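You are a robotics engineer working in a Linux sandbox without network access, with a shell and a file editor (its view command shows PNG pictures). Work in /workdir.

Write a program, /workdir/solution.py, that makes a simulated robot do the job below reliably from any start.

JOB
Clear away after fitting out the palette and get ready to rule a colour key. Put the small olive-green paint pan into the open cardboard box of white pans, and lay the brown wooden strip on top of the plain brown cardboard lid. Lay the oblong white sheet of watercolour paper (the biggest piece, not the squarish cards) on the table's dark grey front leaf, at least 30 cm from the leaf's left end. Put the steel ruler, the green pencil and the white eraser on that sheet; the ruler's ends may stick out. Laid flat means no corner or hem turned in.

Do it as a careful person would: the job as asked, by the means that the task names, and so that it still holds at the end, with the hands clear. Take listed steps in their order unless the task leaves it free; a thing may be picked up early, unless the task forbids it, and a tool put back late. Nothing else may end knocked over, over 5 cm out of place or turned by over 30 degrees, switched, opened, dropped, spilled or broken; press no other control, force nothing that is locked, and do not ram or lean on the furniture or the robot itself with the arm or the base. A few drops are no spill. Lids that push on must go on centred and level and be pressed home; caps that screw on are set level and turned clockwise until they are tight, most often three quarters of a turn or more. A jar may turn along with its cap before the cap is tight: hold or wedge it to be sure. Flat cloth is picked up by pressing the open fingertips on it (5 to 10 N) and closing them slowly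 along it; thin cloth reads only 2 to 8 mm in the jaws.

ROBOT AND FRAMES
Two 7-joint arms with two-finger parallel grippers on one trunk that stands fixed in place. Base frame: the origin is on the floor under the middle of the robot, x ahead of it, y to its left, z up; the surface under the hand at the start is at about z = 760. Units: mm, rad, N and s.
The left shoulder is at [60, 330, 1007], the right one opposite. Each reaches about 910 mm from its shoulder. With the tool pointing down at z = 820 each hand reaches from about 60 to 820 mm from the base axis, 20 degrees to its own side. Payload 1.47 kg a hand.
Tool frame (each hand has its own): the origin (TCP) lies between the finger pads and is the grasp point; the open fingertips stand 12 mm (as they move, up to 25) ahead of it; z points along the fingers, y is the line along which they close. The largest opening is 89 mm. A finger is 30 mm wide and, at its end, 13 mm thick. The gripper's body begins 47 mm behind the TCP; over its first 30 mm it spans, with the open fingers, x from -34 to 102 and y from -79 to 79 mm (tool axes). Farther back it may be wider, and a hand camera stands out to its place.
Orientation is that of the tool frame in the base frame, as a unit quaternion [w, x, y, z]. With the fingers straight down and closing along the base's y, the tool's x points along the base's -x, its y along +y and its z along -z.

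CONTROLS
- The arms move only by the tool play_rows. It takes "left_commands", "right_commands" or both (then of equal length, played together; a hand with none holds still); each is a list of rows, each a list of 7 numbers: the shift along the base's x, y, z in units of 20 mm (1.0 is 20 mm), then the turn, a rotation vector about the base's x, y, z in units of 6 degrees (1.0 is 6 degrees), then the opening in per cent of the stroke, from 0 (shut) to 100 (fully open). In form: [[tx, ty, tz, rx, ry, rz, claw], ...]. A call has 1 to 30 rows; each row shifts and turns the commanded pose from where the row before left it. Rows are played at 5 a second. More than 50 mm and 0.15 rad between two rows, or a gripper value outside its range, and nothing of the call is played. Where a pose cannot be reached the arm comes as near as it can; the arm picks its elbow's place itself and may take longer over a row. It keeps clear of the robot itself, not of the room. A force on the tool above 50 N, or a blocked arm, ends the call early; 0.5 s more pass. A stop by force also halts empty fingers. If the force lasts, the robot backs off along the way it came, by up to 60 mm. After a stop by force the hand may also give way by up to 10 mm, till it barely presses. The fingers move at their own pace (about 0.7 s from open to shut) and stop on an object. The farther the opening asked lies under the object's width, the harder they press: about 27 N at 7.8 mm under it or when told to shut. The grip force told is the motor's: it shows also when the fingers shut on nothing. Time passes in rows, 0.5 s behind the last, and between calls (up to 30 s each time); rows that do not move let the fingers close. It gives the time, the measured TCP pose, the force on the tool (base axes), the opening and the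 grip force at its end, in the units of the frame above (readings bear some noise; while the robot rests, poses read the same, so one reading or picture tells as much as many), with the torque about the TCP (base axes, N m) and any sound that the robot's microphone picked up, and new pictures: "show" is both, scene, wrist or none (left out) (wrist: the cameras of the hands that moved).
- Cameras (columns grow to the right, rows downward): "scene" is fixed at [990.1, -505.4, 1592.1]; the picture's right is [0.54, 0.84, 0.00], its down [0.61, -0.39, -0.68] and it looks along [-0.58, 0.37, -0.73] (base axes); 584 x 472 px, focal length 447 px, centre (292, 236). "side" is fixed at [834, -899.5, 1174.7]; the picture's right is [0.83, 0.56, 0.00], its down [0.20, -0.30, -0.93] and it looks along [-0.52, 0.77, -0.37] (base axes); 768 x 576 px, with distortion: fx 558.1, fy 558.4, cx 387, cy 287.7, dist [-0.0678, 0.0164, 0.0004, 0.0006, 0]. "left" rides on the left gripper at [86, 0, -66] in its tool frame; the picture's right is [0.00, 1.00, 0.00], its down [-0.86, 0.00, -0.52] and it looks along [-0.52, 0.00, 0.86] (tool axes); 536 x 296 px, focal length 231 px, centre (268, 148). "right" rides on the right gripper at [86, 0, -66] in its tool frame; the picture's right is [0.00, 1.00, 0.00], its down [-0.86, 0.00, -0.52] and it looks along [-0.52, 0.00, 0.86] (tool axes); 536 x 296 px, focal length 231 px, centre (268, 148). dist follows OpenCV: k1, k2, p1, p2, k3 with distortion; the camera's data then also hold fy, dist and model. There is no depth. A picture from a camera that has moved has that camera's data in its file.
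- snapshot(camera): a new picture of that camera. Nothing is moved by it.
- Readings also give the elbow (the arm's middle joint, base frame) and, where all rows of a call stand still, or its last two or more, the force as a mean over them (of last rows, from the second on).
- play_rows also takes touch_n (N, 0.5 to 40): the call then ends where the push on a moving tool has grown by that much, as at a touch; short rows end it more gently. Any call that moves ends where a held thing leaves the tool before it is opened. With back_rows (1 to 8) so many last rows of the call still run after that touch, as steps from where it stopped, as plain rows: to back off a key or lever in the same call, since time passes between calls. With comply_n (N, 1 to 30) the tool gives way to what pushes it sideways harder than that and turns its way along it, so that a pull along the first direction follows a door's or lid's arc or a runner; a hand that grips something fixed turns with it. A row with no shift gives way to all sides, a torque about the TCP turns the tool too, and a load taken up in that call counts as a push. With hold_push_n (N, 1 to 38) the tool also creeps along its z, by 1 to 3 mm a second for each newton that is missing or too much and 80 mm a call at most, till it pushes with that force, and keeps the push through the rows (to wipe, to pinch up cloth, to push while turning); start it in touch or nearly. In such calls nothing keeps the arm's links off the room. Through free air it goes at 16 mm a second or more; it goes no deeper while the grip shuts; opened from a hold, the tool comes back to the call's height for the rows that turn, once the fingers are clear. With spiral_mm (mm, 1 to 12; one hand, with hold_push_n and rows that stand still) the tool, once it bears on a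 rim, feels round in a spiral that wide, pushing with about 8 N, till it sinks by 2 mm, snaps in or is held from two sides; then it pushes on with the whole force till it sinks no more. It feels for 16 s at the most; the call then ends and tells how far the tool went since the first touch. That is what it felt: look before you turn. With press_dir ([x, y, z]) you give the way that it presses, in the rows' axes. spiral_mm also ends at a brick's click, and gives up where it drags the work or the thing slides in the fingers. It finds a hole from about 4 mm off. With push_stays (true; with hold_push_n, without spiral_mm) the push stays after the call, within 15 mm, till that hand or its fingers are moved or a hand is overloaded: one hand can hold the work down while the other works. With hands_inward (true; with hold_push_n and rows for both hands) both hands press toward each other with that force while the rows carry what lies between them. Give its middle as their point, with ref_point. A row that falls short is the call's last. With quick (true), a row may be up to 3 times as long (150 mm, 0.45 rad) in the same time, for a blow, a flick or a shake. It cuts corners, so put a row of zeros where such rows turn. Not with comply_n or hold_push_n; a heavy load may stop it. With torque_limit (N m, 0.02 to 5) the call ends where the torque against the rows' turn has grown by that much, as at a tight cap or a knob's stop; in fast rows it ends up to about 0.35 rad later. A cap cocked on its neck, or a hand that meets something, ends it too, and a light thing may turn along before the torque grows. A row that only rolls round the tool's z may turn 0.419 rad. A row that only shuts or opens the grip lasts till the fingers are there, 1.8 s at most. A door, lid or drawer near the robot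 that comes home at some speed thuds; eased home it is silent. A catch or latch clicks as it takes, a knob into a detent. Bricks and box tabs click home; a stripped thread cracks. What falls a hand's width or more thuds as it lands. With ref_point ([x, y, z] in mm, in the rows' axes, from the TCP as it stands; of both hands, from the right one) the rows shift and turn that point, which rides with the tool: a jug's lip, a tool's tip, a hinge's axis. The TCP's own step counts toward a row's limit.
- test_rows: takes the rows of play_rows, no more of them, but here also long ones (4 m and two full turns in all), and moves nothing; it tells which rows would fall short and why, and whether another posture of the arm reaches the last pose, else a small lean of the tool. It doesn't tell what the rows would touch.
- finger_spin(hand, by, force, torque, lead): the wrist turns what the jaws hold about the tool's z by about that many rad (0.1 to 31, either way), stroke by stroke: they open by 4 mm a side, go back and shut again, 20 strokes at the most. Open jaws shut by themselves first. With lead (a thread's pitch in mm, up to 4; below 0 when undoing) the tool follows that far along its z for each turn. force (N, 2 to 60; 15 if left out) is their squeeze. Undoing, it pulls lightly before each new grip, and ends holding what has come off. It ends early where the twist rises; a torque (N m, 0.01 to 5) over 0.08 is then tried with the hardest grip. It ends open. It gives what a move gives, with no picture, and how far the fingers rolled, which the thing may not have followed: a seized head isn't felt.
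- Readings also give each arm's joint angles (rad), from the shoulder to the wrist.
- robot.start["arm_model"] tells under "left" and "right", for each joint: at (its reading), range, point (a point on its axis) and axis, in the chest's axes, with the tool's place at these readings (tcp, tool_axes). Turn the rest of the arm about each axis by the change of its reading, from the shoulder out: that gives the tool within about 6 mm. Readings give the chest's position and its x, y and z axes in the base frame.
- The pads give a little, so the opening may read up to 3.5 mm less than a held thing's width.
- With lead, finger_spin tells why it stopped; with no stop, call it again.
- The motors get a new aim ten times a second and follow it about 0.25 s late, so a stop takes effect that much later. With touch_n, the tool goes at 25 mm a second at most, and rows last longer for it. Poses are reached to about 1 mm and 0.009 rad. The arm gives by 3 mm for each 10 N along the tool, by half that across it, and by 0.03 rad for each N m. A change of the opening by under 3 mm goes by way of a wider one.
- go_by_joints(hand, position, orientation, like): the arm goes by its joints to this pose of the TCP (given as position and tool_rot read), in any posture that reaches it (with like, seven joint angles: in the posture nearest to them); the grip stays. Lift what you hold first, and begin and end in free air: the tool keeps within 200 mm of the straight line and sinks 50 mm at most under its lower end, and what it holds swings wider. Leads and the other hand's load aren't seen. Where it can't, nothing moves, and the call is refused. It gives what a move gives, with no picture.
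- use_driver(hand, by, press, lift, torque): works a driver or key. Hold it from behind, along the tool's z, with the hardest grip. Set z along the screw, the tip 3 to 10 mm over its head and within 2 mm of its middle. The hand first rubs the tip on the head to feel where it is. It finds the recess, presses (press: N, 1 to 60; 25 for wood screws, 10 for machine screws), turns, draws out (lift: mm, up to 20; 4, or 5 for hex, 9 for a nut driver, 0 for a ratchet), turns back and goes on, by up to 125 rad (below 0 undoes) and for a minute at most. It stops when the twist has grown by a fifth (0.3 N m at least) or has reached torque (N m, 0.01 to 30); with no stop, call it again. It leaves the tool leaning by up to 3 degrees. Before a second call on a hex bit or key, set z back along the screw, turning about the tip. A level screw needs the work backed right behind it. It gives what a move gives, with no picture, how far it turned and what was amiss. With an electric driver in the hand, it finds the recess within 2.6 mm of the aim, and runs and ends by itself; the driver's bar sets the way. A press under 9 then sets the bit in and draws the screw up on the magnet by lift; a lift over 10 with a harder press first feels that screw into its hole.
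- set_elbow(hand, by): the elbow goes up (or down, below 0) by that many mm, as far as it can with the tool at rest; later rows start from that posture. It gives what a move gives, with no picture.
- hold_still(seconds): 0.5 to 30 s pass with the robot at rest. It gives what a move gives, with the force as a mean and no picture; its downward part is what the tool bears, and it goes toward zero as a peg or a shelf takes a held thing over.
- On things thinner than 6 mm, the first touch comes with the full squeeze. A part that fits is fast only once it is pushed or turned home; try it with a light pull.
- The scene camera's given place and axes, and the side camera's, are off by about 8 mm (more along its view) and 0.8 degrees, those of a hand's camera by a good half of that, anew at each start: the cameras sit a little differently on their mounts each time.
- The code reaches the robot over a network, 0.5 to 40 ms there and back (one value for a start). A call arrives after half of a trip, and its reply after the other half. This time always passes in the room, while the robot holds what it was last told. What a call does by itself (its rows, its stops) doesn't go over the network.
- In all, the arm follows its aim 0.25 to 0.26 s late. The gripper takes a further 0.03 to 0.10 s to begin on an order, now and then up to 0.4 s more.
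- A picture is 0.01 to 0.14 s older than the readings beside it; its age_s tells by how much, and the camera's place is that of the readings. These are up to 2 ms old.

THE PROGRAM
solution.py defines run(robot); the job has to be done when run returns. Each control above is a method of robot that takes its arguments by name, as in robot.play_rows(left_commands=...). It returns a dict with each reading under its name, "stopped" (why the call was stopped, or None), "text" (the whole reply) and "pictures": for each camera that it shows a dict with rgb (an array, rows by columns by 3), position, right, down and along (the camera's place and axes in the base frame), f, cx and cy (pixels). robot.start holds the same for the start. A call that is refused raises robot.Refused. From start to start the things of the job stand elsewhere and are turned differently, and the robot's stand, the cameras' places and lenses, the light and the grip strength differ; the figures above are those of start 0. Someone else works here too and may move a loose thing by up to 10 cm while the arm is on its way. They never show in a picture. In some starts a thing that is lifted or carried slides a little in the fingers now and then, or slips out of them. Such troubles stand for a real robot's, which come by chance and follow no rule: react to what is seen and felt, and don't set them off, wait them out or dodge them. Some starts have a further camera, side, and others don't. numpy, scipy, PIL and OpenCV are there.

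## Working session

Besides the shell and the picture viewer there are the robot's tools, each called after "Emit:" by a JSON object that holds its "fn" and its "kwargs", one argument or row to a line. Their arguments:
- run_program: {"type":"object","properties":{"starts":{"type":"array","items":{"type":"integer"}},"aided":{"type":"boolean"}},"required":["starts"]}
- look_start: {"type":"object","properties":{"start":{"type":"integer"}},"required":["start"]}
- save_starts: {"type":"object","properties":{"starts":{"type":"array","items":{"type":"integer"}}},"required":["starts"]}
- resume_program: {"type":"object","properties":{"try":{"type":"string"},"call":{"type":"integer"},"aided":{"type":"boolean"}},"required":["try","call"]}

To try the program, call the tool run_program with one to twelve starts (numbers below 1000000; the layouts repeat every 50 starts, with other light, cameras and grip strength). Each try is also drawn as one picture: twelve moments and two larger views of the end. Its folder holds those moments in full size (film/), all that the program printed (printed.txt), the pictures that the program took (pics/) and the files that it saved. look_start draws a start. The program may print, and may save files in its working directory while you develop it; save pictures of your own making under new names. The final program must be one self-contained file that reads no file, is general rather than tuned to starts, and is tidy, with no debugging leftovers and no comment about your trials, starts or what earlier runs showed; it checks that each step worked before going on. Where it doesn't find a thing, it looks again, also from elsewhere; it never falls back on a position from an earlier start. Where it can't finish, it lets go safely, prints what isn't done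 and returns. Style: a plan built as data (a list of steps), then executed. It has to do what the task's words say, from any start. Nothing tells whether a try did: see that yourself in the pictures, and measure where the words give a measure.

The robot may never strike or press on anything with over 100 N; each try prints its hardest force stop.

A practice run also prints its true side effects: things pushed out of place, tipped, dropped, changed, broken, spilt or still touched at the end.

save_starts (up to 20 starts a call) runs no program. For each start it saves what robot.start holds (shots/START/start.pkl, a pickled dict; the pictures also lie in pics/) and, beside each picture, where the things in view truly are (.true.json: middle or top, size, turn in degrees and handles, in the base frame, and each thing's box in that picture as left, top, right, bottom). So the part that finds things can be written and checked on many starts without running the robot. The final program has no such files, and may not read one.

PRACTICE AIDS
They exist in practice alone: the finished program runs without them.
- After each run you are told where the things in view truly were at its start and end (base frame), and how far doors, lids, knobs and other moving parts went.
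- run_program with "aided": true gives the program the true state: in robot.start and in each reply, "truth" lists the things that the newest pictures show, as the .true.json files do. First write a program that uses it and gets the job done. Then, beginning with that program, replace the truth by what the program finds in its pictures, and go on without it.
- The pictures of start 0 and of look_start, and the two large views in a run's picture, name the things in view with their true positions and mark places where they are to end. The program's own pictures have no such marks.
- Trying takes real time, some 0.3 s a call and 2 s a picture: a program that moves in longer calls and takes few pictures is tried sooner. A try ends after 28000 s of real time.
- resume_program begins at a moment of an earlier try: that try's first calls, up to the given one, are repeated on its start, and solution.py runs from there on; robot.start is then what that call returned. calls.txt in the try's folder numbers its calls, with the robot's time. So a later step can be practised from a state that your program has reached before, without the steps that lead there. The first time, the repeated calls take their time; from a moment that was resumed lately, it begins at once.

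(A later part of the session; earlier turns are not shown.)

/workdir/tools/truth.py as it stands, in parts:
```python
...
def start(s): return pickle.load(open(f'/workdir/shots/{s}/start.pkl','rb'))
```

```bash
cd /workdir; head -28 $(ls -d runs/* | tail -1)/printed.txt | cut -c1-170
```

```text
=== tilt -10 depth 0.5 w 22 n 4
touch: t=5.4 p=[551.  370.7 786.5] rv=[  0.23 -10.33   0.8 ] f=[-0.3  0.1  0. ] open=39.8 ff=0.1 tq=[-0.03, 0.03, 0.03] stop=stopped in row 4 (left hand): the force on th
  expected z 786.240108737297
close: t=7.5 p=[550.5 371.5 787.3] rv=[  0.11 -10.44   1.26] f=[ 0.1 -0.8  3. ] open=29.9 ff=20.9 tq=[0.01, 0.04, -0.01] stop=None
lift: t=8.9 p=[549.2 371.  795.8] rv=[  0.11 -10.44   1.26] f=[-0.2  0.  -1.3] open=29.9 ff=19.9 tq=[0.02, 0.0, 0.01] stop=None
lift: t=10.0 p=[549.5 371.1 825. ] rv=[  0.11 -10.44   1.26] f=[-0.6 -0.5 -0.3] open=29.9 ff=20.2 tq=[0.03, -0.05, 0.0] stop=None
    [538.0, 371.0, 799.0] 1.0 0 [798.0, 800.0]
touch: t=13.5 p=[549.8 372.1 787.3] rv=[  0.11 -10.44   1.26] f=[-0.5 -0.8  0.6] open=29.9 ff=20.5 tq=[0.02, 0.0, 0.01] stop=stopped in row 5 (left hand): the force on th
    [538.0, 372.0, 761.0] 1.0 0 [760.0, 762.0]
=== tilt -20 depth 0.5 w 22 n 4
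touch: t=19.7 p=[543.7 370.5 787.8] rv=[  0.23 -19.92   0.92] f=[-0.5  0.1  0. ] open=39.4 ff=0.0 tq=[-0.01, 0.02, 0.0] stop=stopped in row 4 (left hand): the force on th
  expected z 787.6829250487468
close: t=22.4 p=[543.6 371.3 788.7] rv=[  0.12 -20.04   0.92] f=[-0.6 -0.3  3.1] open=30.2 ff=20.3 tq=[-0.02, 0.04, 0.0] stop=None
lift: t=23.8 p=[543.2 371.2 796.4] rv=[  0.12 -20.04   0.92] f=[ 0.1  0.3 -0.6] open=30.2 ff=20.5 tq=[0.01, 0.03, 0.01] stop=None
lift: t=24.9 p=[543.7 371.  827.3] rv=[  0.12 -19.92   0.92] f=[ 0.4 -0.9 -0.6] open=30.2 ff=20.1 tq=[0.01, 0.03, -0.02] stop=None
    [538.0, 371.0, 800.0] 1.0 0 [798.0, 801.0]
touch: t=28.2 p=[543.  370.9 788.7] rv=[  0.12 -20.04   0.92] f=[-0.1  0.   0.8] open=30.2 ff=20.1 tq=[-0.01, 0.02, 0.01] stop=stopped in row 5 (left hand): the force on 
    [537.0, 371.0, 761.0] 1.0 0 [760.0, 762.0]
=== tilt -30 depth 0.5 w 22 n 4
touch: t=34.2 p=[538.4 370.3 788.4] rv=[  0.23 -29.8    0.81] f=[0.2 0.1 0.2] open=40.0 ff=0.1 tq=[0.0, -0.03, -0.01] stop=stopped in row 4 (left hand): the force on the 
  expected z 788.2846096908265
close: t=36.6 p=[538.8 370.  789.1] rv=[  0.23 -29.91   0.93] f=[ 0.  -0.1  2.3] open=30.0 ff=20.6 tq=[0.0, -0.01, 0.03] stop=None
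lift: t=38.0 p=[537.9 370.7 797.9] rv=[  0.23 -29.91   0.81] f=[ 0.2 -0.2 -0.6] open=30.0 ff=20.4 tq=[-0.01, -0.02, 0.02] stop=None
lift: t=39.1 p=[537.3 370.8 827.2] rv=[  0.23 -29.91   0.93] f=[ 0.   0.2 -0.5] open=30.0 ff=20.7 tq=[0.02, -0.01, -0.02] stop=None
    [536.0, 370.0, 799.0] 1.0 0 [798.0, 801.0]
touch: t=42.5 p=[537.8 371.4 789.4] rv=[  0.23 -29.91   0.81] f=[ 0.2 -0.8  0.2] open=30.0 ff=20.2 tq=[-0.02, 0.01, 0.03] stop=stopped in row 5 (left hand): the force on 
    [537.0, 371.0, 761.0] 1.0 0 [760.0, 762.0]
=== tilt -40 depth 0.5 w 22 n 4
```

```bash
cd /workdir; python3 - <<'E'
import pickle,numpy as np
p=pickle.load(open('shots/0/start.pkl','rb'))['pictures']['scene']
for u,v in ((487,124),(549,165)):
    d=p['along']+(u-p['cx'])/p['f']*p['right']+(v-p['cy'])/p['f']*p['down']
    print(p['position']+d*(760-p['position'][2])/d[2])
E
cat > exp/e5.py <<'E'
import numpy as np, pickle
from scipy.spatial.transform import Rotation as Rot
np.set_printoptions(suppress=True, precision=1)
def orient(h, lean):
    return Rot.from_euler('ZYX', [h, -lean, np.pi])
SH={'left':np.array([60,330,1007.]),'right':np.array([60,-330,1007.])}
def stretch(side,p,h,lean):
    z=orient(h,lean).apply([0,0,1]); F=p-247*z-SH[side]; a=F@z; b=np.linalg.norm(F-a*z)
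    return np.hypot(a,b-76)
class Rig:
    def __init__(s,robot):
        s.robot=robot; s.r=robot.start; s.h={'left':-np.pi,'right':np.pi}; s.l={'left':0.,'right':0.}
    def go(s,goals,show=None):
        st={}
        for k,(p,h,l) in goals.items():
            w,x,y,z=s.r[k+'_tool_rot']; st[k]=(np.array(s.r[k+'_position']),Rot.from_quat([x,y,z,w]))
        n=int(max(max(np.linalg.norm(goals[k][0]-st[k][0])/42,np.hypot(goals[k][1]-s.h[k],goals[k][2]-s.l[k])/0.135) for k in goals))+1
        rows={}
        for k,(p,h,l) in goals.items():
            p0,R=st[k]; rr=[]
            for i in range(1,n+1):
                R1=orient(s.h[k]+(h-s.h[k])*i/n,s.l[k]+(l-s.l[k])*i/n)
                rr.append([*map(float,(p-p0)/n/20),*map(float,(R1*R.inv()).as_rotvec(degrees=True)/6),100.]); R=R1
            rows[k]=rr+[[0]*6+[100.]]*2; s.h[k]=h; s.l[k]=l
        N=n+2
        for a in range(0,N,30):
            kw={'show':show} if show and a+30>=N else {}
            s.r=s.robot.play_rows(**{k+'_commands':v[a:a+30] for k,v in rows.items()},**kw)
        for k in goals:
            print(k,'t',s.r['t'],'err',np.array(s.r[k+'_position'])-goals[k][0],'stretch %.0f'%stretch(k,*goals[k]),s.r[k+'_joint angles'],s.r[k+'_elbow'],s.r['stopped'])
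        return s.r
def view(x,y,z,h,l):
    h,l=np.radians([h,l]); return (np.array([x,y,z])-orient(h,l).apply([86,0,-66]),h,l)
def run(robot):
    G=Rig(robot); out={'survey':[],'close':[],'truth':{}}
    def keep(r,where,tag=None):
        for c,p in r['pictures'].items():
            if c in('left','right'): out[where].append(dict(p,cam=c,tag=tag,truth=r['truth']))
        for t in r['truth']:
            n=t['name']
            if n=='full pan' and t['centre'][2]<767: n='pan'
            elif 'pan' in n: n+=str(t['centre'])
            out['truth'][n]=t
    keep(robot.start,'survey')
    for l,r in ((view(500,560,1130,-20,15),view(500,-520,1130,20,15)),
                (view(730,260,1080,0,31),view(730,-400,1080,0,31)),
                (view(620,90,1040,-60,25),view(500,-400,1050,-60,20)),
                (view(480,300,1100,40,10),view(730,-130,1060,30,31)),
                (view(450,450,1100,0,10),view(500,-150,1100,60,15))):
        keep(G.go({'left':l,'right':r},'wrist'),'survey')
    rng=np.random.default_rng()
    for side,names in (('right',['pan','cardboard box','cardboard box','cardboard box lid','wooden strip']),('left',['steel ruler','watercolour paper sheet','pencil','eraser'])):
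        if side=='left': G.go({'right':view(450,-480,1100,0,10)})
        for i,n in enumerate(names):
            t=out['truth'][n]; c=np.array(t['centre'])+[*rng.normal(0,4,2),0]
            az=np.arctan2(*(c-SH[side])[1::-1]); yaw=np.radians(t.get('yaw',0)+(90 if n=='pan' else 0))
            h=az+(yaw-az+np.pi/2)%np.pi-np.pi/2
            d={'steel ruler':300,'watercolour paper sheet':230,'pencil':220,'cardboard box lid':200}.get(n,170)
            if 'box' in n or 'sheet' in n: h=az+(0.8 if i==2 else 0)
            for lean in np.radians([15,10,5,0,20,25,31,38,45]):
                R=orient(h,lean); p=c-R.apply([-0.52,0,0.86])*d-R.apply([86,0,-66])
                if 230<stretch(side,p,h,lean)<630: break
            keep(G.go({side:(p,h,lean)},'wrist'),'close',n)
    pickle.dump(out,open('data.pkl','wb'))
E
cp exp/e5.py solution.py
```

```text
[254.52089983 741.79426629 760.        ]
[504.86525173 723.43529175 760.        ]
```

Emit:
{"fn": "run_program", "kwargs": {
  "starts": [0,27],
  "aided": true
}}

```text
start 0: the program ran to its end; ended at 46 s after 15 calls; force stops 0; side effects: none; picture: runs/007_start0/film.png
truly, at the start (base frame, mm): full pan middle [394.0, -537.0, 765.0], turned 43.0 degrees; cardboard box middle [585.0, -336.0, 779.0], turned -177.0 degrees; wooden strip middle [589.0, -223.0, 767.0], turned 17.0 degrees; cardboard box lid middle [644.0, -117.0, 772.0], turned 101.0 degrees; watercolour paper sheet middle [695.0, 200.0, 760.0]; table front leaf top [391.0, -150.0, 760.0], turned -90.0 degrees; steel ruler middle [560.0, 200.0, 761.0], turned -90.0 degrees; pencil middle [392.0, 413.0, 764.0], turned -104.0 degrees; eraser middle [355.0, 125.0, 766.0], turned -74.0 degrees; full pan middle [554.0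, -307.0, 789.0], turned -84.0 degrees; half pan middle [550.0, -295.0, 779.0], turned -86.0 degrees; half pan middle [569.0, -292.0, 779.0], turned -86.0 degrees; full pan middle [548.0, -303.0, 769.0], turned -178.0 degrees; full pan middle [560.0, -319.0, 779.0], turned -176.0 degrees; full pan middle [597.0, -294.0, 789.0], turned -85.0 degrees; full pan middle [594.0, -292.0, 779.0], turned -86.0 degrees
truly, at the end (base frame, mm): full pan middle [394.0, -537.0, 765.0], turned 43.0 degrees; cardboard box middle [585.0, -336.0, 779.0], turned -177.0 degrees; wooden strip middle [589.0, -223.0, 767.0], turned 17.0 degrees; cardboard box lid middle [644.0, -117.0, 772.0], turned 101.0 degrees; watercolour paper sheet middle [695.0, 200.0, 760.0]; table front leaf top [391.0, -150.0, 760.0], turned -90.0 degrees; steel ruler middle [560.0, 200.0, 761.0], turned -90.0 degrees; pencil middle [392.0, 413.0, 764.0], turned -104.0 degrees; eraser middle [355.0, 125.0, 766.0], turned -74.0 degrees; full pan middle [553.0, -373.0, 769.0], turned -175.0 degrees; full pan middle [560.0, -351.0, 779.0], turned -176.0 degrees; full pan middle [550.0, -338.0, 769.0], turned -178.0 degrees; full pan middle [576.0, -372.0, 769.0], turned -175.0 degrees; full pan middle [554.0, -307.0, 789.0], turned -84.0 degrees; full pan middle [583.0, -353.0, 779.0], turned -176.0 degrees; full pan middle [560.0, -319.0, 779.0], turned -176.0 degrees
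truly, parts that move: kitchen scale tare button slides from 0 (shut) to 2 (open) mm: -0 at the start, -0 to -0 on the way, -0 at the end; mixing flap turns from 0 (shut) to 184 (open) degrees: 184 at the start, 184 to 184 on the way, 184 at the end; paper tin lid turns from 0 (shut) to 150 (open) degrees: -0 at the start, -0 to -0 on the way, -0 at the end
2 err [1.2 0.7 0. ] stretch 435 [-0.033, -0.234, -0.597, 2.073, 0.093, 1.117, -1.005] [34.8, 357.3, 1299.4] None
right t 5.2 err [-0.1  0.8 -0.1] stretch 415 [0.468, -0.499, -0.901, 2.159, -0.229, 1.119, -0.677] [-20.0, -419.3, 1278.5] None
left t 8.1 err [-2.8 -1.3  0.2] stretch 466 [0.29, 0.216, -0.175, 1.958, -0.066, 0.431, 0.173] [172.4, 306.7, 1281.5] None
right t 8.1 err [-1.   0.8 -1. ] stretch 466 [0.693, 0.339, -0.874, 1.918, 0.623, 0.527, -0.552] [186.7, -276.7, 1272.3] None
left t 10.6 err [ 1.3 -0.5 -0.3] stretch 444 [0.117, 0.169, 0.162, 2.021, 0.44, 0.682, -1.075] [158.5, 312.0, 1286.1] None
right t 10.6 err [ 1.2 -0.8  0.6] stretch 344 [2.005, 0.702, -2.035, 2.417, 0.419, 0.901, 0.735] [30.5, -152.8, 1246.8] None
left t 14.3 err [1.3 0.9 3. ] stretch 368 [-0.016, -0.459, 0.258, 2.337, -0.03, 1.14, 0.927] [-24.9, 314.4, 1291.8] None
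right t 14.3 err [ 0.2 -0.5  0.8] stretch 489 [0.831, 0.419, -0.653, 1.796, 0.719, 0.572, -0.756] [191.3, -234.8, 1259.9] None
left t 16.4 err [-1.9 -2.4 -3.8] stretch 331 [-0.003, -0.658, -0.319, 2.491, -0.162, 1.122, -0.211] [-78.5, 346.5, 1268.4] None
right t 16.4 err [ 2.2  0.4 -3.1] stretch 384 [0.908, -0.38, -0.628, 2.283, -0.049, 0.981, -0.735] [41.3, -403.4, 1295.0] None
right t 20.2 err [-5.3 -0.2  1.6] stretch 250 [-0.082, -0.26, -0.51, 2.759, -0.494, 0.394, 0.667] [25.5, -353.3, 1302.3] None
right t 22.5 err [ 1.8 -0.1  2.5] stretch 375 [0.309, 0.138, -0.314, 2.309, 0.099, 0.442, -0.073] [147.8, -317.7, 1288.0] None
right t 24.6 err [-0.1  1.7 -1.1] stretch 406 [0.068, 0.204, -0.171, 2.185, 0.401, 0.621, -1.187] [171.4, -329.8, 1281.7] None
right t 26.7 err [ 0.6 -0.5 -0.9] stretch 490 [0.55, 0.428, -0.222, 1.836, 0.152, 0.627, -0.106] [211.2, -250.2, 1250.4] None
right t 28.4 err [-2.1  1.8 -1.2] stretch 382 [0.461, 0.187, -0.253, 2.299, 0.176, 0.405, -0.229] [160.0, -295.6, 1282.7] None
right t 31.1 err [ 0.5 -0.9  3. ] stretch 341 [0.115, -0.648, -0.485, 2.428, -0.257, 1.147, -0.218] [-76.0, -371.6, 1267.1] None
left t 34.5 err [1.5 1.2 2.4] stretch 471 [0.543, 0.141, -0.382, 1.908, 0.361, 1.082, -1.574] [146.3, 299.9, 1288.9] None
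left t 37.6 err [ 0.3  0.7 -1. ] stretch 516 [0.682, 0.546, -0.574, 1.684, 0.414, 0.764, -0.258] [223.3, 230.4, 1233.0] None
left t 40.9 err [-3.   0.4  0.7] stretch 270 [0.757, -0.588, -0.86, 2.644, -0.843, 1.019, 1.801] [-11.4, 451.6, 1269.8] None
left t 45.8 err [ 2.7 -2.2 -0.3] stretch 242 [1.705, -0.843, -1.34, 2.702, -0.998, 0.757, -0.11] [138.7, 532.7, 1209.2] None

start 27: the program ran to its end; ended at 47 s after 15 calls; force stops 0; side effects: none; picture: runs/007_start27/film.png
truly, at the start (base frame, mm): full pan middle [502.0, -51.0, 765.0], turned -6.0 degrees; cardboard box middle [701.0, -227.0, 779.0], turned -32.0 degrees; wooden strip middle [685.0, -50.0, 767.0], turned -90.0 degrees; cardboard box lid middle [790.0, -30.0, 772.0], turned -90.0 degrees; watercolour paper sheet middle [795.0, 250.0, 760.0]; table front leaf top [491.0, -100.0, 760.0], turned -90.0 degrees; steel ruler middle [677.0, 282.0, 761.0], turned -90.0 degrees; pencil middle [626.0, 152.0, 764.0], turned -98.0 degrees; eraser middle [492.0, 141.0, 766.0], turned 54.0 degrees; full pan middle [674.0, -212.0, 789.0], turned 60.0 degrees; half pan middle [683.0, -193.0, 789.0], turned 52.0 degrees; half pan middle [672.0, -235.0, 789.0], turned -30.0 degrees; full pan middle [667.0, -255.0, 789.0], turned 59.0 degrees; full pan middle [686.0, -180.0, 779.0], turned -32.0 degrees; half pan middle [678.0, -229.0, 779.0], turned -32.0 degrees; full pan middle [695.0, -203.0, 779.0], turned -32.0 degrees
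truly, at the end (base frame, mm): full pan middle [502.0, -51.0, 765.0], turned -6.0 degrees; cardboard box middle [701.0, -227.0, 779.0], turned -32.0 degrees; wooden strip middle [685.0, -50.0, 767.0], turned -90.0 degrees; cardboard box lid middle [790.0, -30.0, 772.0], turned -90.0 degrees; watercolour paper sheet middle [795.0, 250.0, 760.0]; table front leaf top [491.0, -100.0, 760.0], turned -90.0 degrees; steel ruler middle [677.0, 282.0, 761.0], turned -90.0 degrees; pencil middle [626.0, 152.0, 764.0], turned -98.0 degrees; eraser middle [492.0, 141.0, 766.0], turned 54.0 degrees; full pan middle [686.0, -180.0, 779.0], turned -32.0 degrees; half pan middle [683.0, -193.0, 789.0], turned 52.0 degrees; full pan middle [674.0, -212.0, 789.0], turned 60.0 degrees; full pan middle [710.0, -191.0, 769.0], turned -30.0 degrees; full pan middle [695.0, -203.0, 779.0], turned -32.0 degrees; half pan middle [678.0, -229.0, 779.0], turned -32.0 degrees; half pan middle [672.0, -235.0, 789.0], turned -30.0 degrees
truly, parts that move: paper tin lid turns from 0 (shut) to 150 (open) degrees: -0 at the start, -0 to -0 on the way, -0 at the end
t 5.2 err [ 1.2 -0.2 -0.1] stretch 435 [-0.056, -0.232, -0.574, 2.075, 0.099, 1.117, -1.016] [34.1, 358.9, 1304.1] None
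right t 5.2 err [-0.3 -0.7 -1.5] stretch 415 [0.443, -0.48, -0.89, 2.157, -0.206, 1.117, -0.698] [-16.9, -411.6, 1282.2] None
left t 8.1 err [-3.4 -2.7  1.6] stretch 466 [0.264, 0.213, -0.147, 1.958, -0.086, 0.433, 0.199] [172.2, 307.8, 1280.9] None
right t 8.1 err [-0.2  0.6  0.9] stretch 466 [0.686, 0.335, -0.866, 1.916, 0.609, 0.522, -0.539] [185.1, -276.2, 1274.3] None
left t 10.7 err [ 1.9  3.8 -0.1] stretch 444 [0.082, 0.168, 0.19, 2.025, 0.438, 0.677, -1.086] [155.8, 313.0, 1286.5] None
right t 10.7 err [ 0.4 -0.9  1.6] stretch 344 [2.016, 0.693, -2.044, 2.417, 0.405, 0.902, 0.749] [31.1, -156.7, 1249.6] None
left t 14.4 err [ 0.5 -1.6 -1.8] stretch 368 [-0.044, -0.464, 0.288, 2.353, -0.012, 1.124, 0.922] [-25.6, 310.3, 1292.1] None
right t 14.4 err [-2.2  0.5 -1. ] stretch 489 [0.824, 0.412, -0.639, 1.805, 0.716, 0.567, -0.763] [189.9, -236.4, 1260.0] None
left t 16.6 err [-1.9  0.6  0.9] stretch 331 [-0.033, -0.651, -0.298, 2.477, -0.148, 1.133, -0.237] [-78.8, 344.1, 1268.0] None
right t 16.6 err [ 3.2 -2.2  0.6] stretch 384 [0.892, -0.379, -0.62, 2.272, -0.042, 0.991, -0.745] [43.1, -404.2, 1294.9] None
right t 18.7 err [ 0.2  2.  -0.7] stretch 403 [1.031, 0.272, -0.572, 2.173, 0.595, 0.677, -1.44] [146.4, -241.6, 1276.8] None
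right t 21.6 err [-1.1 -2.5  1.4] stretch 502 [0.862, 0.691, -0.855, 1.737, 0.749, 0.764, -0.469] [226.6, -195.2, 1209.4] None
right t 23.8 err [0.8 0.7 0.1] stretch 529 [0.56, 0.67, -0.625, 1.599, 0.74, 0.929, -1.309] [261.2, -242.9, 1210.5] None
right t 25.9 err [ 0.8 -1.3 -2.1] stretch 613 [0.75, 1.025, -0.695, 1.033, 0.719, 0.934, -0.298] [281.7, -169.5, 1123.9] None
right t 28.6 err [-1.6  1.4  0. ] stretch 585 [0.6, 0.824, -0.428, 1.285, 0.651, 1.084, -1.571] [277.3, -206.8, 1172.8] None
right t 32.1 err [ 0.  -0.3  1.2] stretch 341 [0.321, -0.73, -0.634, 2.424, -0.396, 1.189, -0.098] [-84.4, -410.0, 1253.9] None
left t 35.5 err [-0.8  0.7 -0.6] stretch 574 [0.225, 0.532, -0.298, 1.363, 0.431, 1.304, -1.726] [250.3, 300.8, 1233.3] None
left t 38.6 err [ 2.8 -1.6  0.9] stretch 619 [0.389, 0.977, -0.562, 0.951, 0.522, 1.066, -0.204] [317.2, 250.0, 1134.1] None
left t 41.9 err [-0.1  0.8  0. ] stretch 535 [0.38, 0.51, -0.22, 1.6, 0.421, 1.063, -1.726] [238.1, 273.0, 1239.0] None
left t 46.9 err [-0.6  0.9  0.8] stretch 391 [1.375, 0.222, -0.833, 2.262, -0.154, 0.712, 1.613] [118.7, 241.3, 1285.6] None
```

```bash
cd /workdir; ls runs; ls $(ls -d runs/* | tail -1)
```

```text
003_start0
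004_start4
005_start4
006_start4
007_start0
007_start27
calls.txt
data.pkl
film
film.png
pics
printed.txt
solution.py
```

```bash
cd /workdir; python3 - <<'E'
import pickle,numpy as np,cv2
d=pickle.load(open('runs/007_start27/data.pkl','rb'))
ims=[p['rgb'] for p in d['survey'][2:]+d['close']]; ims+= [ims[0]*0]*(-len(ims)%3)
cv2.imwrite('pics/m.png',np.vstack([np.hstack(ims[i:i+3]) for i in range(0,len(ims),3)])[...,::-1])
E
```

```text
(no output)
```

View /workdir/pics/m.png

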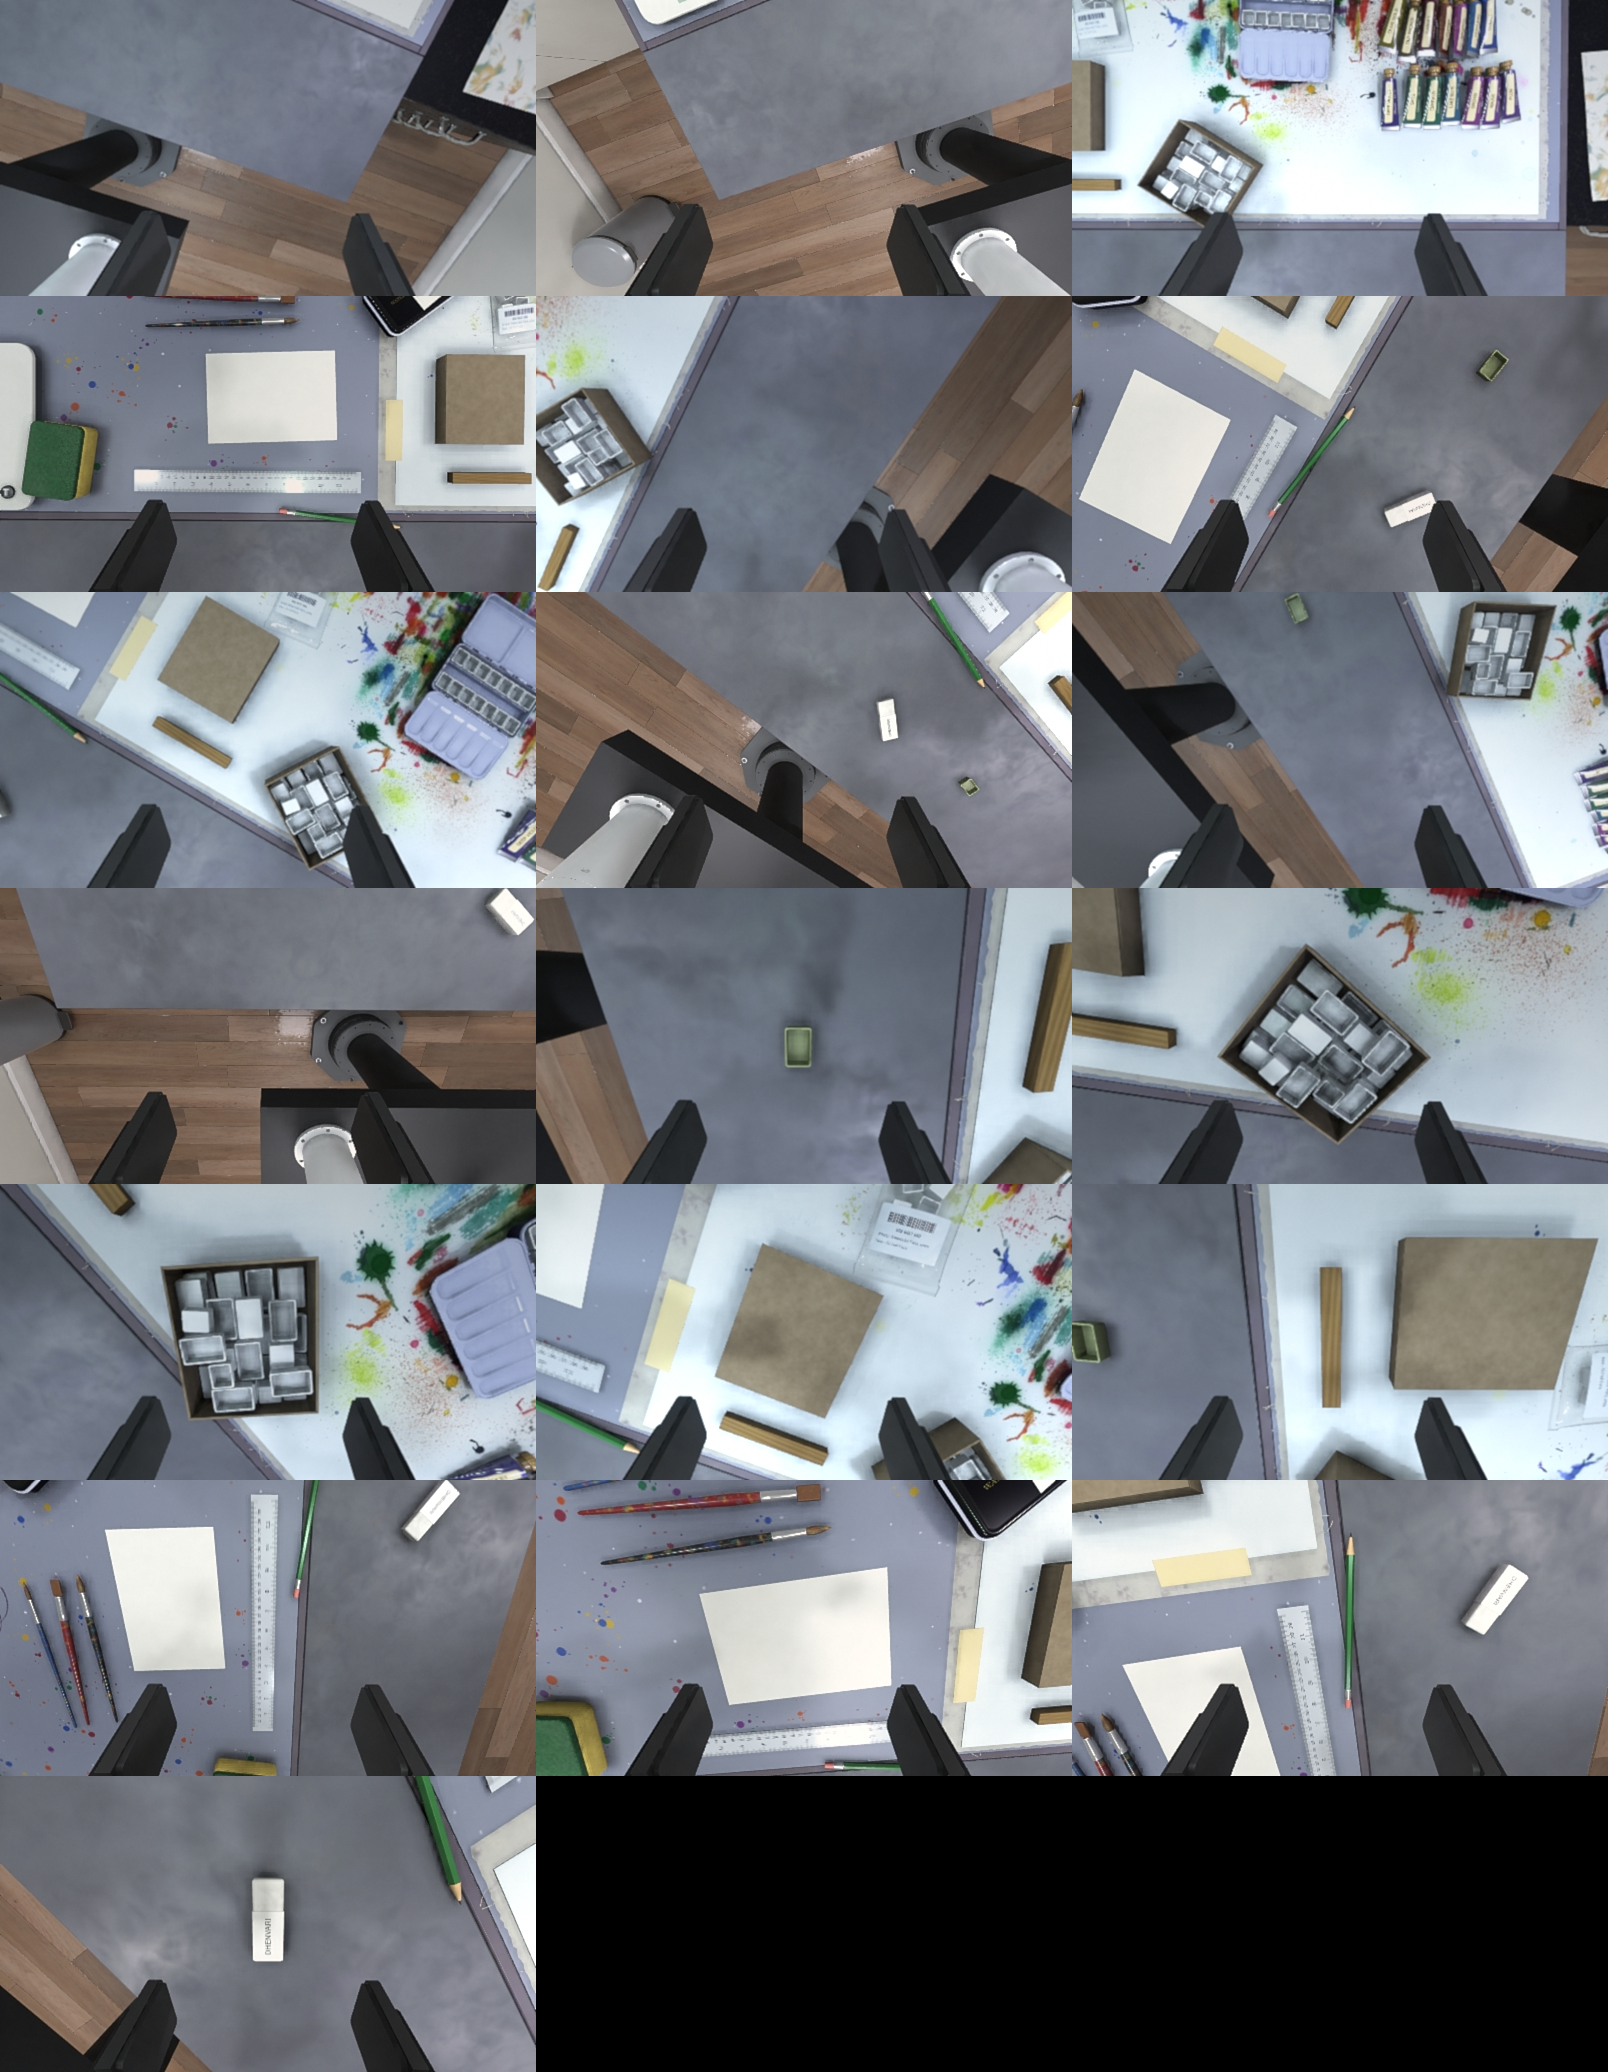

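```bash
cd /workdir; python3 - <<'E'
s=open('exp/e5.py').read()
a=s.index("    for l,r in ((view"); b=s.index("        keep(G.go({'left':l")
s=s[:a]+"""    for l,r in ((view(500,540,1140,0,22),view(500,-520,1140,0,22)),
                (view(720,330,1110,0,31),view(720,-400,1110,0,31)),
                (view(620,90,1060,-70,28),view(480,-220,1140,0,22)),
                (view(480,230,1140,0,22),view(700,-150,1060,70,28))):
"""+s[b:]
s=s.replace("""        for k in goals:
            print(k,'t'""","""        if SETTLE:
            for j in range(2):
                r=s.robot.hold_still(seconds=0.5)
                print('   drift',[np.array(r[k+'_position'])-s.r[k+'_position'] for k in goals],[np.abs(np.array(r[k+'_joint angles'])-s.r[k+'_joint angles']).max().round(3) for k in goals],[np.array(r[k+'_position'])-goals[k][0] for k in goals])
                s.r.update({k:v for k,v in r.items() if k not in('pictures','truth')})
        for k in (goals if 0 else []):
            print(k,'t'""").replace("class Rig:","SETTLE=True\nclass Rig:")
open('exp/e5.py','w').write(s)
E
cp exp/e5.py solution.py
```

```text
(no output)
```

Emit:
{"fn": "run_program", "kwargs": {
  "starts": [1],
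  "aided": true
}}

```text
start 1: the program ran to its end; ended at 72 s after 42 calls; force stops 0; side effects: none; picture: runs/008_start1/film.png
truly, at the start (base frame, mm): full pan middle [403.0, -461.0, 765.0], turned -104.0 degrees; cardboard box middle [603.0, -374.0, 779.0], turned -16.0 degrees; wooden strip middle [579.0, -169.0, 767.0], turned 66.0 degrees; cardboard box lid middle [681.0, -98.0, 772.0], turned -172.0 degrees; watercolour paper sheet middle [695.0, 150.0, 760.0]; table front leaf top [391.0, -200.0, 760.0], turned -90.0 degrees; steel ruler middle [547.0, 109.0, 761.0], turned 69.0 degrees; pencil middle [328.0, 120.0, 764.0], turned -86.0 degrees; eraser middle [425.0, -13.0, 766.0], turned -165.0 degrees; half pan middle [577.0, -347.0, 789.0], turned 68.0 degrees; full pan middle [573.0, -367.0, 789.0], turned 77.0 degrees; half pan middle [577.0, -390.0, 789.0], turned -14.0 degrees; full pan middle [576.0, -333.0, 779.0], turned -15.0 degrees; full pan middle [578.0, -410.0, 789.0], turned 76.0 degrees; half pan middle [581.0, -382.0, 779.0], turned -15.0 degrees; full pan middle [591.0, -353.0, 779.0], turned -15.0 degrees
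truly, at the end (base frame, mm): full pan middle [403.0, -461.0, 765.0], turned -104.0 degrees; cardboard box middle [603.0, -374.0, 779.0], turned -16.0 degrees; wooden strip middle [579.0, -169.0, 767.0], turned 66.0 degrees; cardboard box lid middle [681.0, -98.0, 772.0], turned -172.0 degrees; watercolour paper sheet middle [695.0, 150.0, 760.0]; table front leaf top [391.0, -200.0, 760.0], turned -90.0 degrees; steel ruler middle [547.0, 109.0, 761.0], turned 69.0 degrees; pencil middle [328.0, 120.0, 764.0], turned -86.0 degrees; eraser middle [425.0, -13.0, 766.0], turned -165.0 degrees; full pan middle [578.0, -410.0, 789.0], turned 76.0 degrees; half pan middle [577.0, -390.0, 789.0], turned -14.0 degrees; full pan middle [561.0, -400.0, 769.0], turned -15.0 degrees; full pan middle [580.0, -413.0, 779.0], turned 75.0 degrees; full pan middle [573.0, -367.0, 789.0], turned 77.0 degrees; half pan middle [581.0, -382.0, 779.0], turned -15.0 degrees; half pan middle [577.0, -347.0, 789.0], turned 68.0 degrees
truly, parts that move: kitchen scale tare button slides from 0 (shut) to 2 (open) mm: -0 at the start, -0 to -0 on the way, -0 at the end; paper tin lid turns from 0 (shut) to 150 (open) degrees: -0 at the start, -0 to -0 on the way, -0 at the end
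])]
   drift [array([-0.2,  0.2, -0.1]), array([-0.2, -0.2,  0. ])] [np.float64(0.002), np.float64(0.0)] [array([ 2.7, -2.1,  1.3]), array([ 0.2, -1.9,  0.1])]
   drift [array([0., 0., 0.]), array([0., 0., 0.])] [np.float64(0.0), np.float64(0.0)] [array([ 2.7, -2.1,  1.3]), array([ 0.2, -1.9,  0.1])]
   drift [array([0.1, 0.2, 0.2]), array([ 0.2, -0.1, -0.1])] [np.float64(0.0), np.float64(0.002)] [array([-3.2, -0. , -1.6]), array([-1.9,  2.2, -1.5])]
   drift [array([0., 0., 0.]), array([0., 0., 0.])] [np.float64(0.0), np.float64(0.002)] [array([-3.2, -0. , -1.6]), array([-1.9,  2.2, -1.5])]
   drift [array([ 0.1, -0.2,  0. ]), array([-0.1, -0.1,  0.1])] [np.float64(0.001), np.float64(0.002)] [array([2.3, 2.1, 0.7]), array([0.9, 1.8, 1.4])]
   drift [array([0. , 0.1, 0. ]), array([0., 0., 0.])] [np.float64(0.0), np.float64(0.0)] [array([2.3, 2.2, 0.7]), array([0.9, 1.8, 1.4])]
   drift [array([ 0. , -0.1,  0. ])] [np.float64(0.0)] [array([-0.9, -2.5, -1.9])]
   drift [array([0., 0., 0.])] [np.float64(0.0)] [array([-0.9, -2.5, -1.9])]
   drift [array([-0.2, -0.1, -0.1])] [np.float64(0.002)] [array([ 1.4,  0.8, -1.2])]
   drift [array([0., 0., 0.])] [np.float64(0.0)] [array([ 1.4,  0.8, -1.2])]
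   drift [array([0. , 0.1, 0.1])] [np.float64(0.0)] [array([0.2, 0.5, 0.7])]
   drift [array([ 0. ,  0. , -0.1])] [np.float64(0.0)] [array([0.2, 0.5, 0.6])]
   drift [array([-0.2,  0.1,  0. ])] [np.float64(0.002)] [array([ 1.2, -0.4,  0.5])]
   drift [array([0., 0., 0.])] [np.float64(0.002)] [array([ 1.2, -0.4,  0.5])]
   drift [array([0.1, 0.1, 0. ])] [np.float64(0.002)] [array([-2.7, -0.5,  1.8])]
   drift [array([0., 0., 0.])] [np.float64(0.0)] [array([-2.7, -0.5,  1.8])]
   drift [array([0.2, 0. , 0. ])] [np.float64(0.002)] [array([ 3.5,  1.7, -2.5])]
   drift [array([0. , 0. , 0.1])] [np.float64(0.0)] [array([ 3.5,  1.7, -2.4])]
   drift [array([-0.1, -0.1,  0.2])] [np.float64(0.002)] [array([ 1.6, -1.5, -0.1])]
   drift [array([ 0. ,  0. , -0.1])] [np.float64(0.0)] [array([ 1.6, -1.5, -0.2])]
   drift [array([-0.1,  0. ,  0. ])] [np.float64(0.0)] [array([-1.2,  0.2,  0.6])]
   drift [array([0., 0., 0.])] [np.float64(0.0)] [array([-1.2,  0.2,  0.6])]
   drift [array([0.2, 0. , 0. ])] [np.float64(0.002)] [array([ 1.4,  1. , -0.8])]
   drift [array([0., 0., 0.])] [np.float64(0.0)] [array([ 1.4,  1. , -0.8])]
   drift [array([0. , 0. , 0.1])] [np.float64(0.002)] [array([-2.4, -0.5, -1.3])]
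   drift [array([0., 0., 0.])] [np.float64(0.0)] [array([-2.4, -0.5, -1.3])]
```

```bash
cd /workdir; sed -i 's/SETTLE=True/SETTLE=False/' exp/e5.py; cp exp/e5.py solution.py
```

```text
(no output)
```

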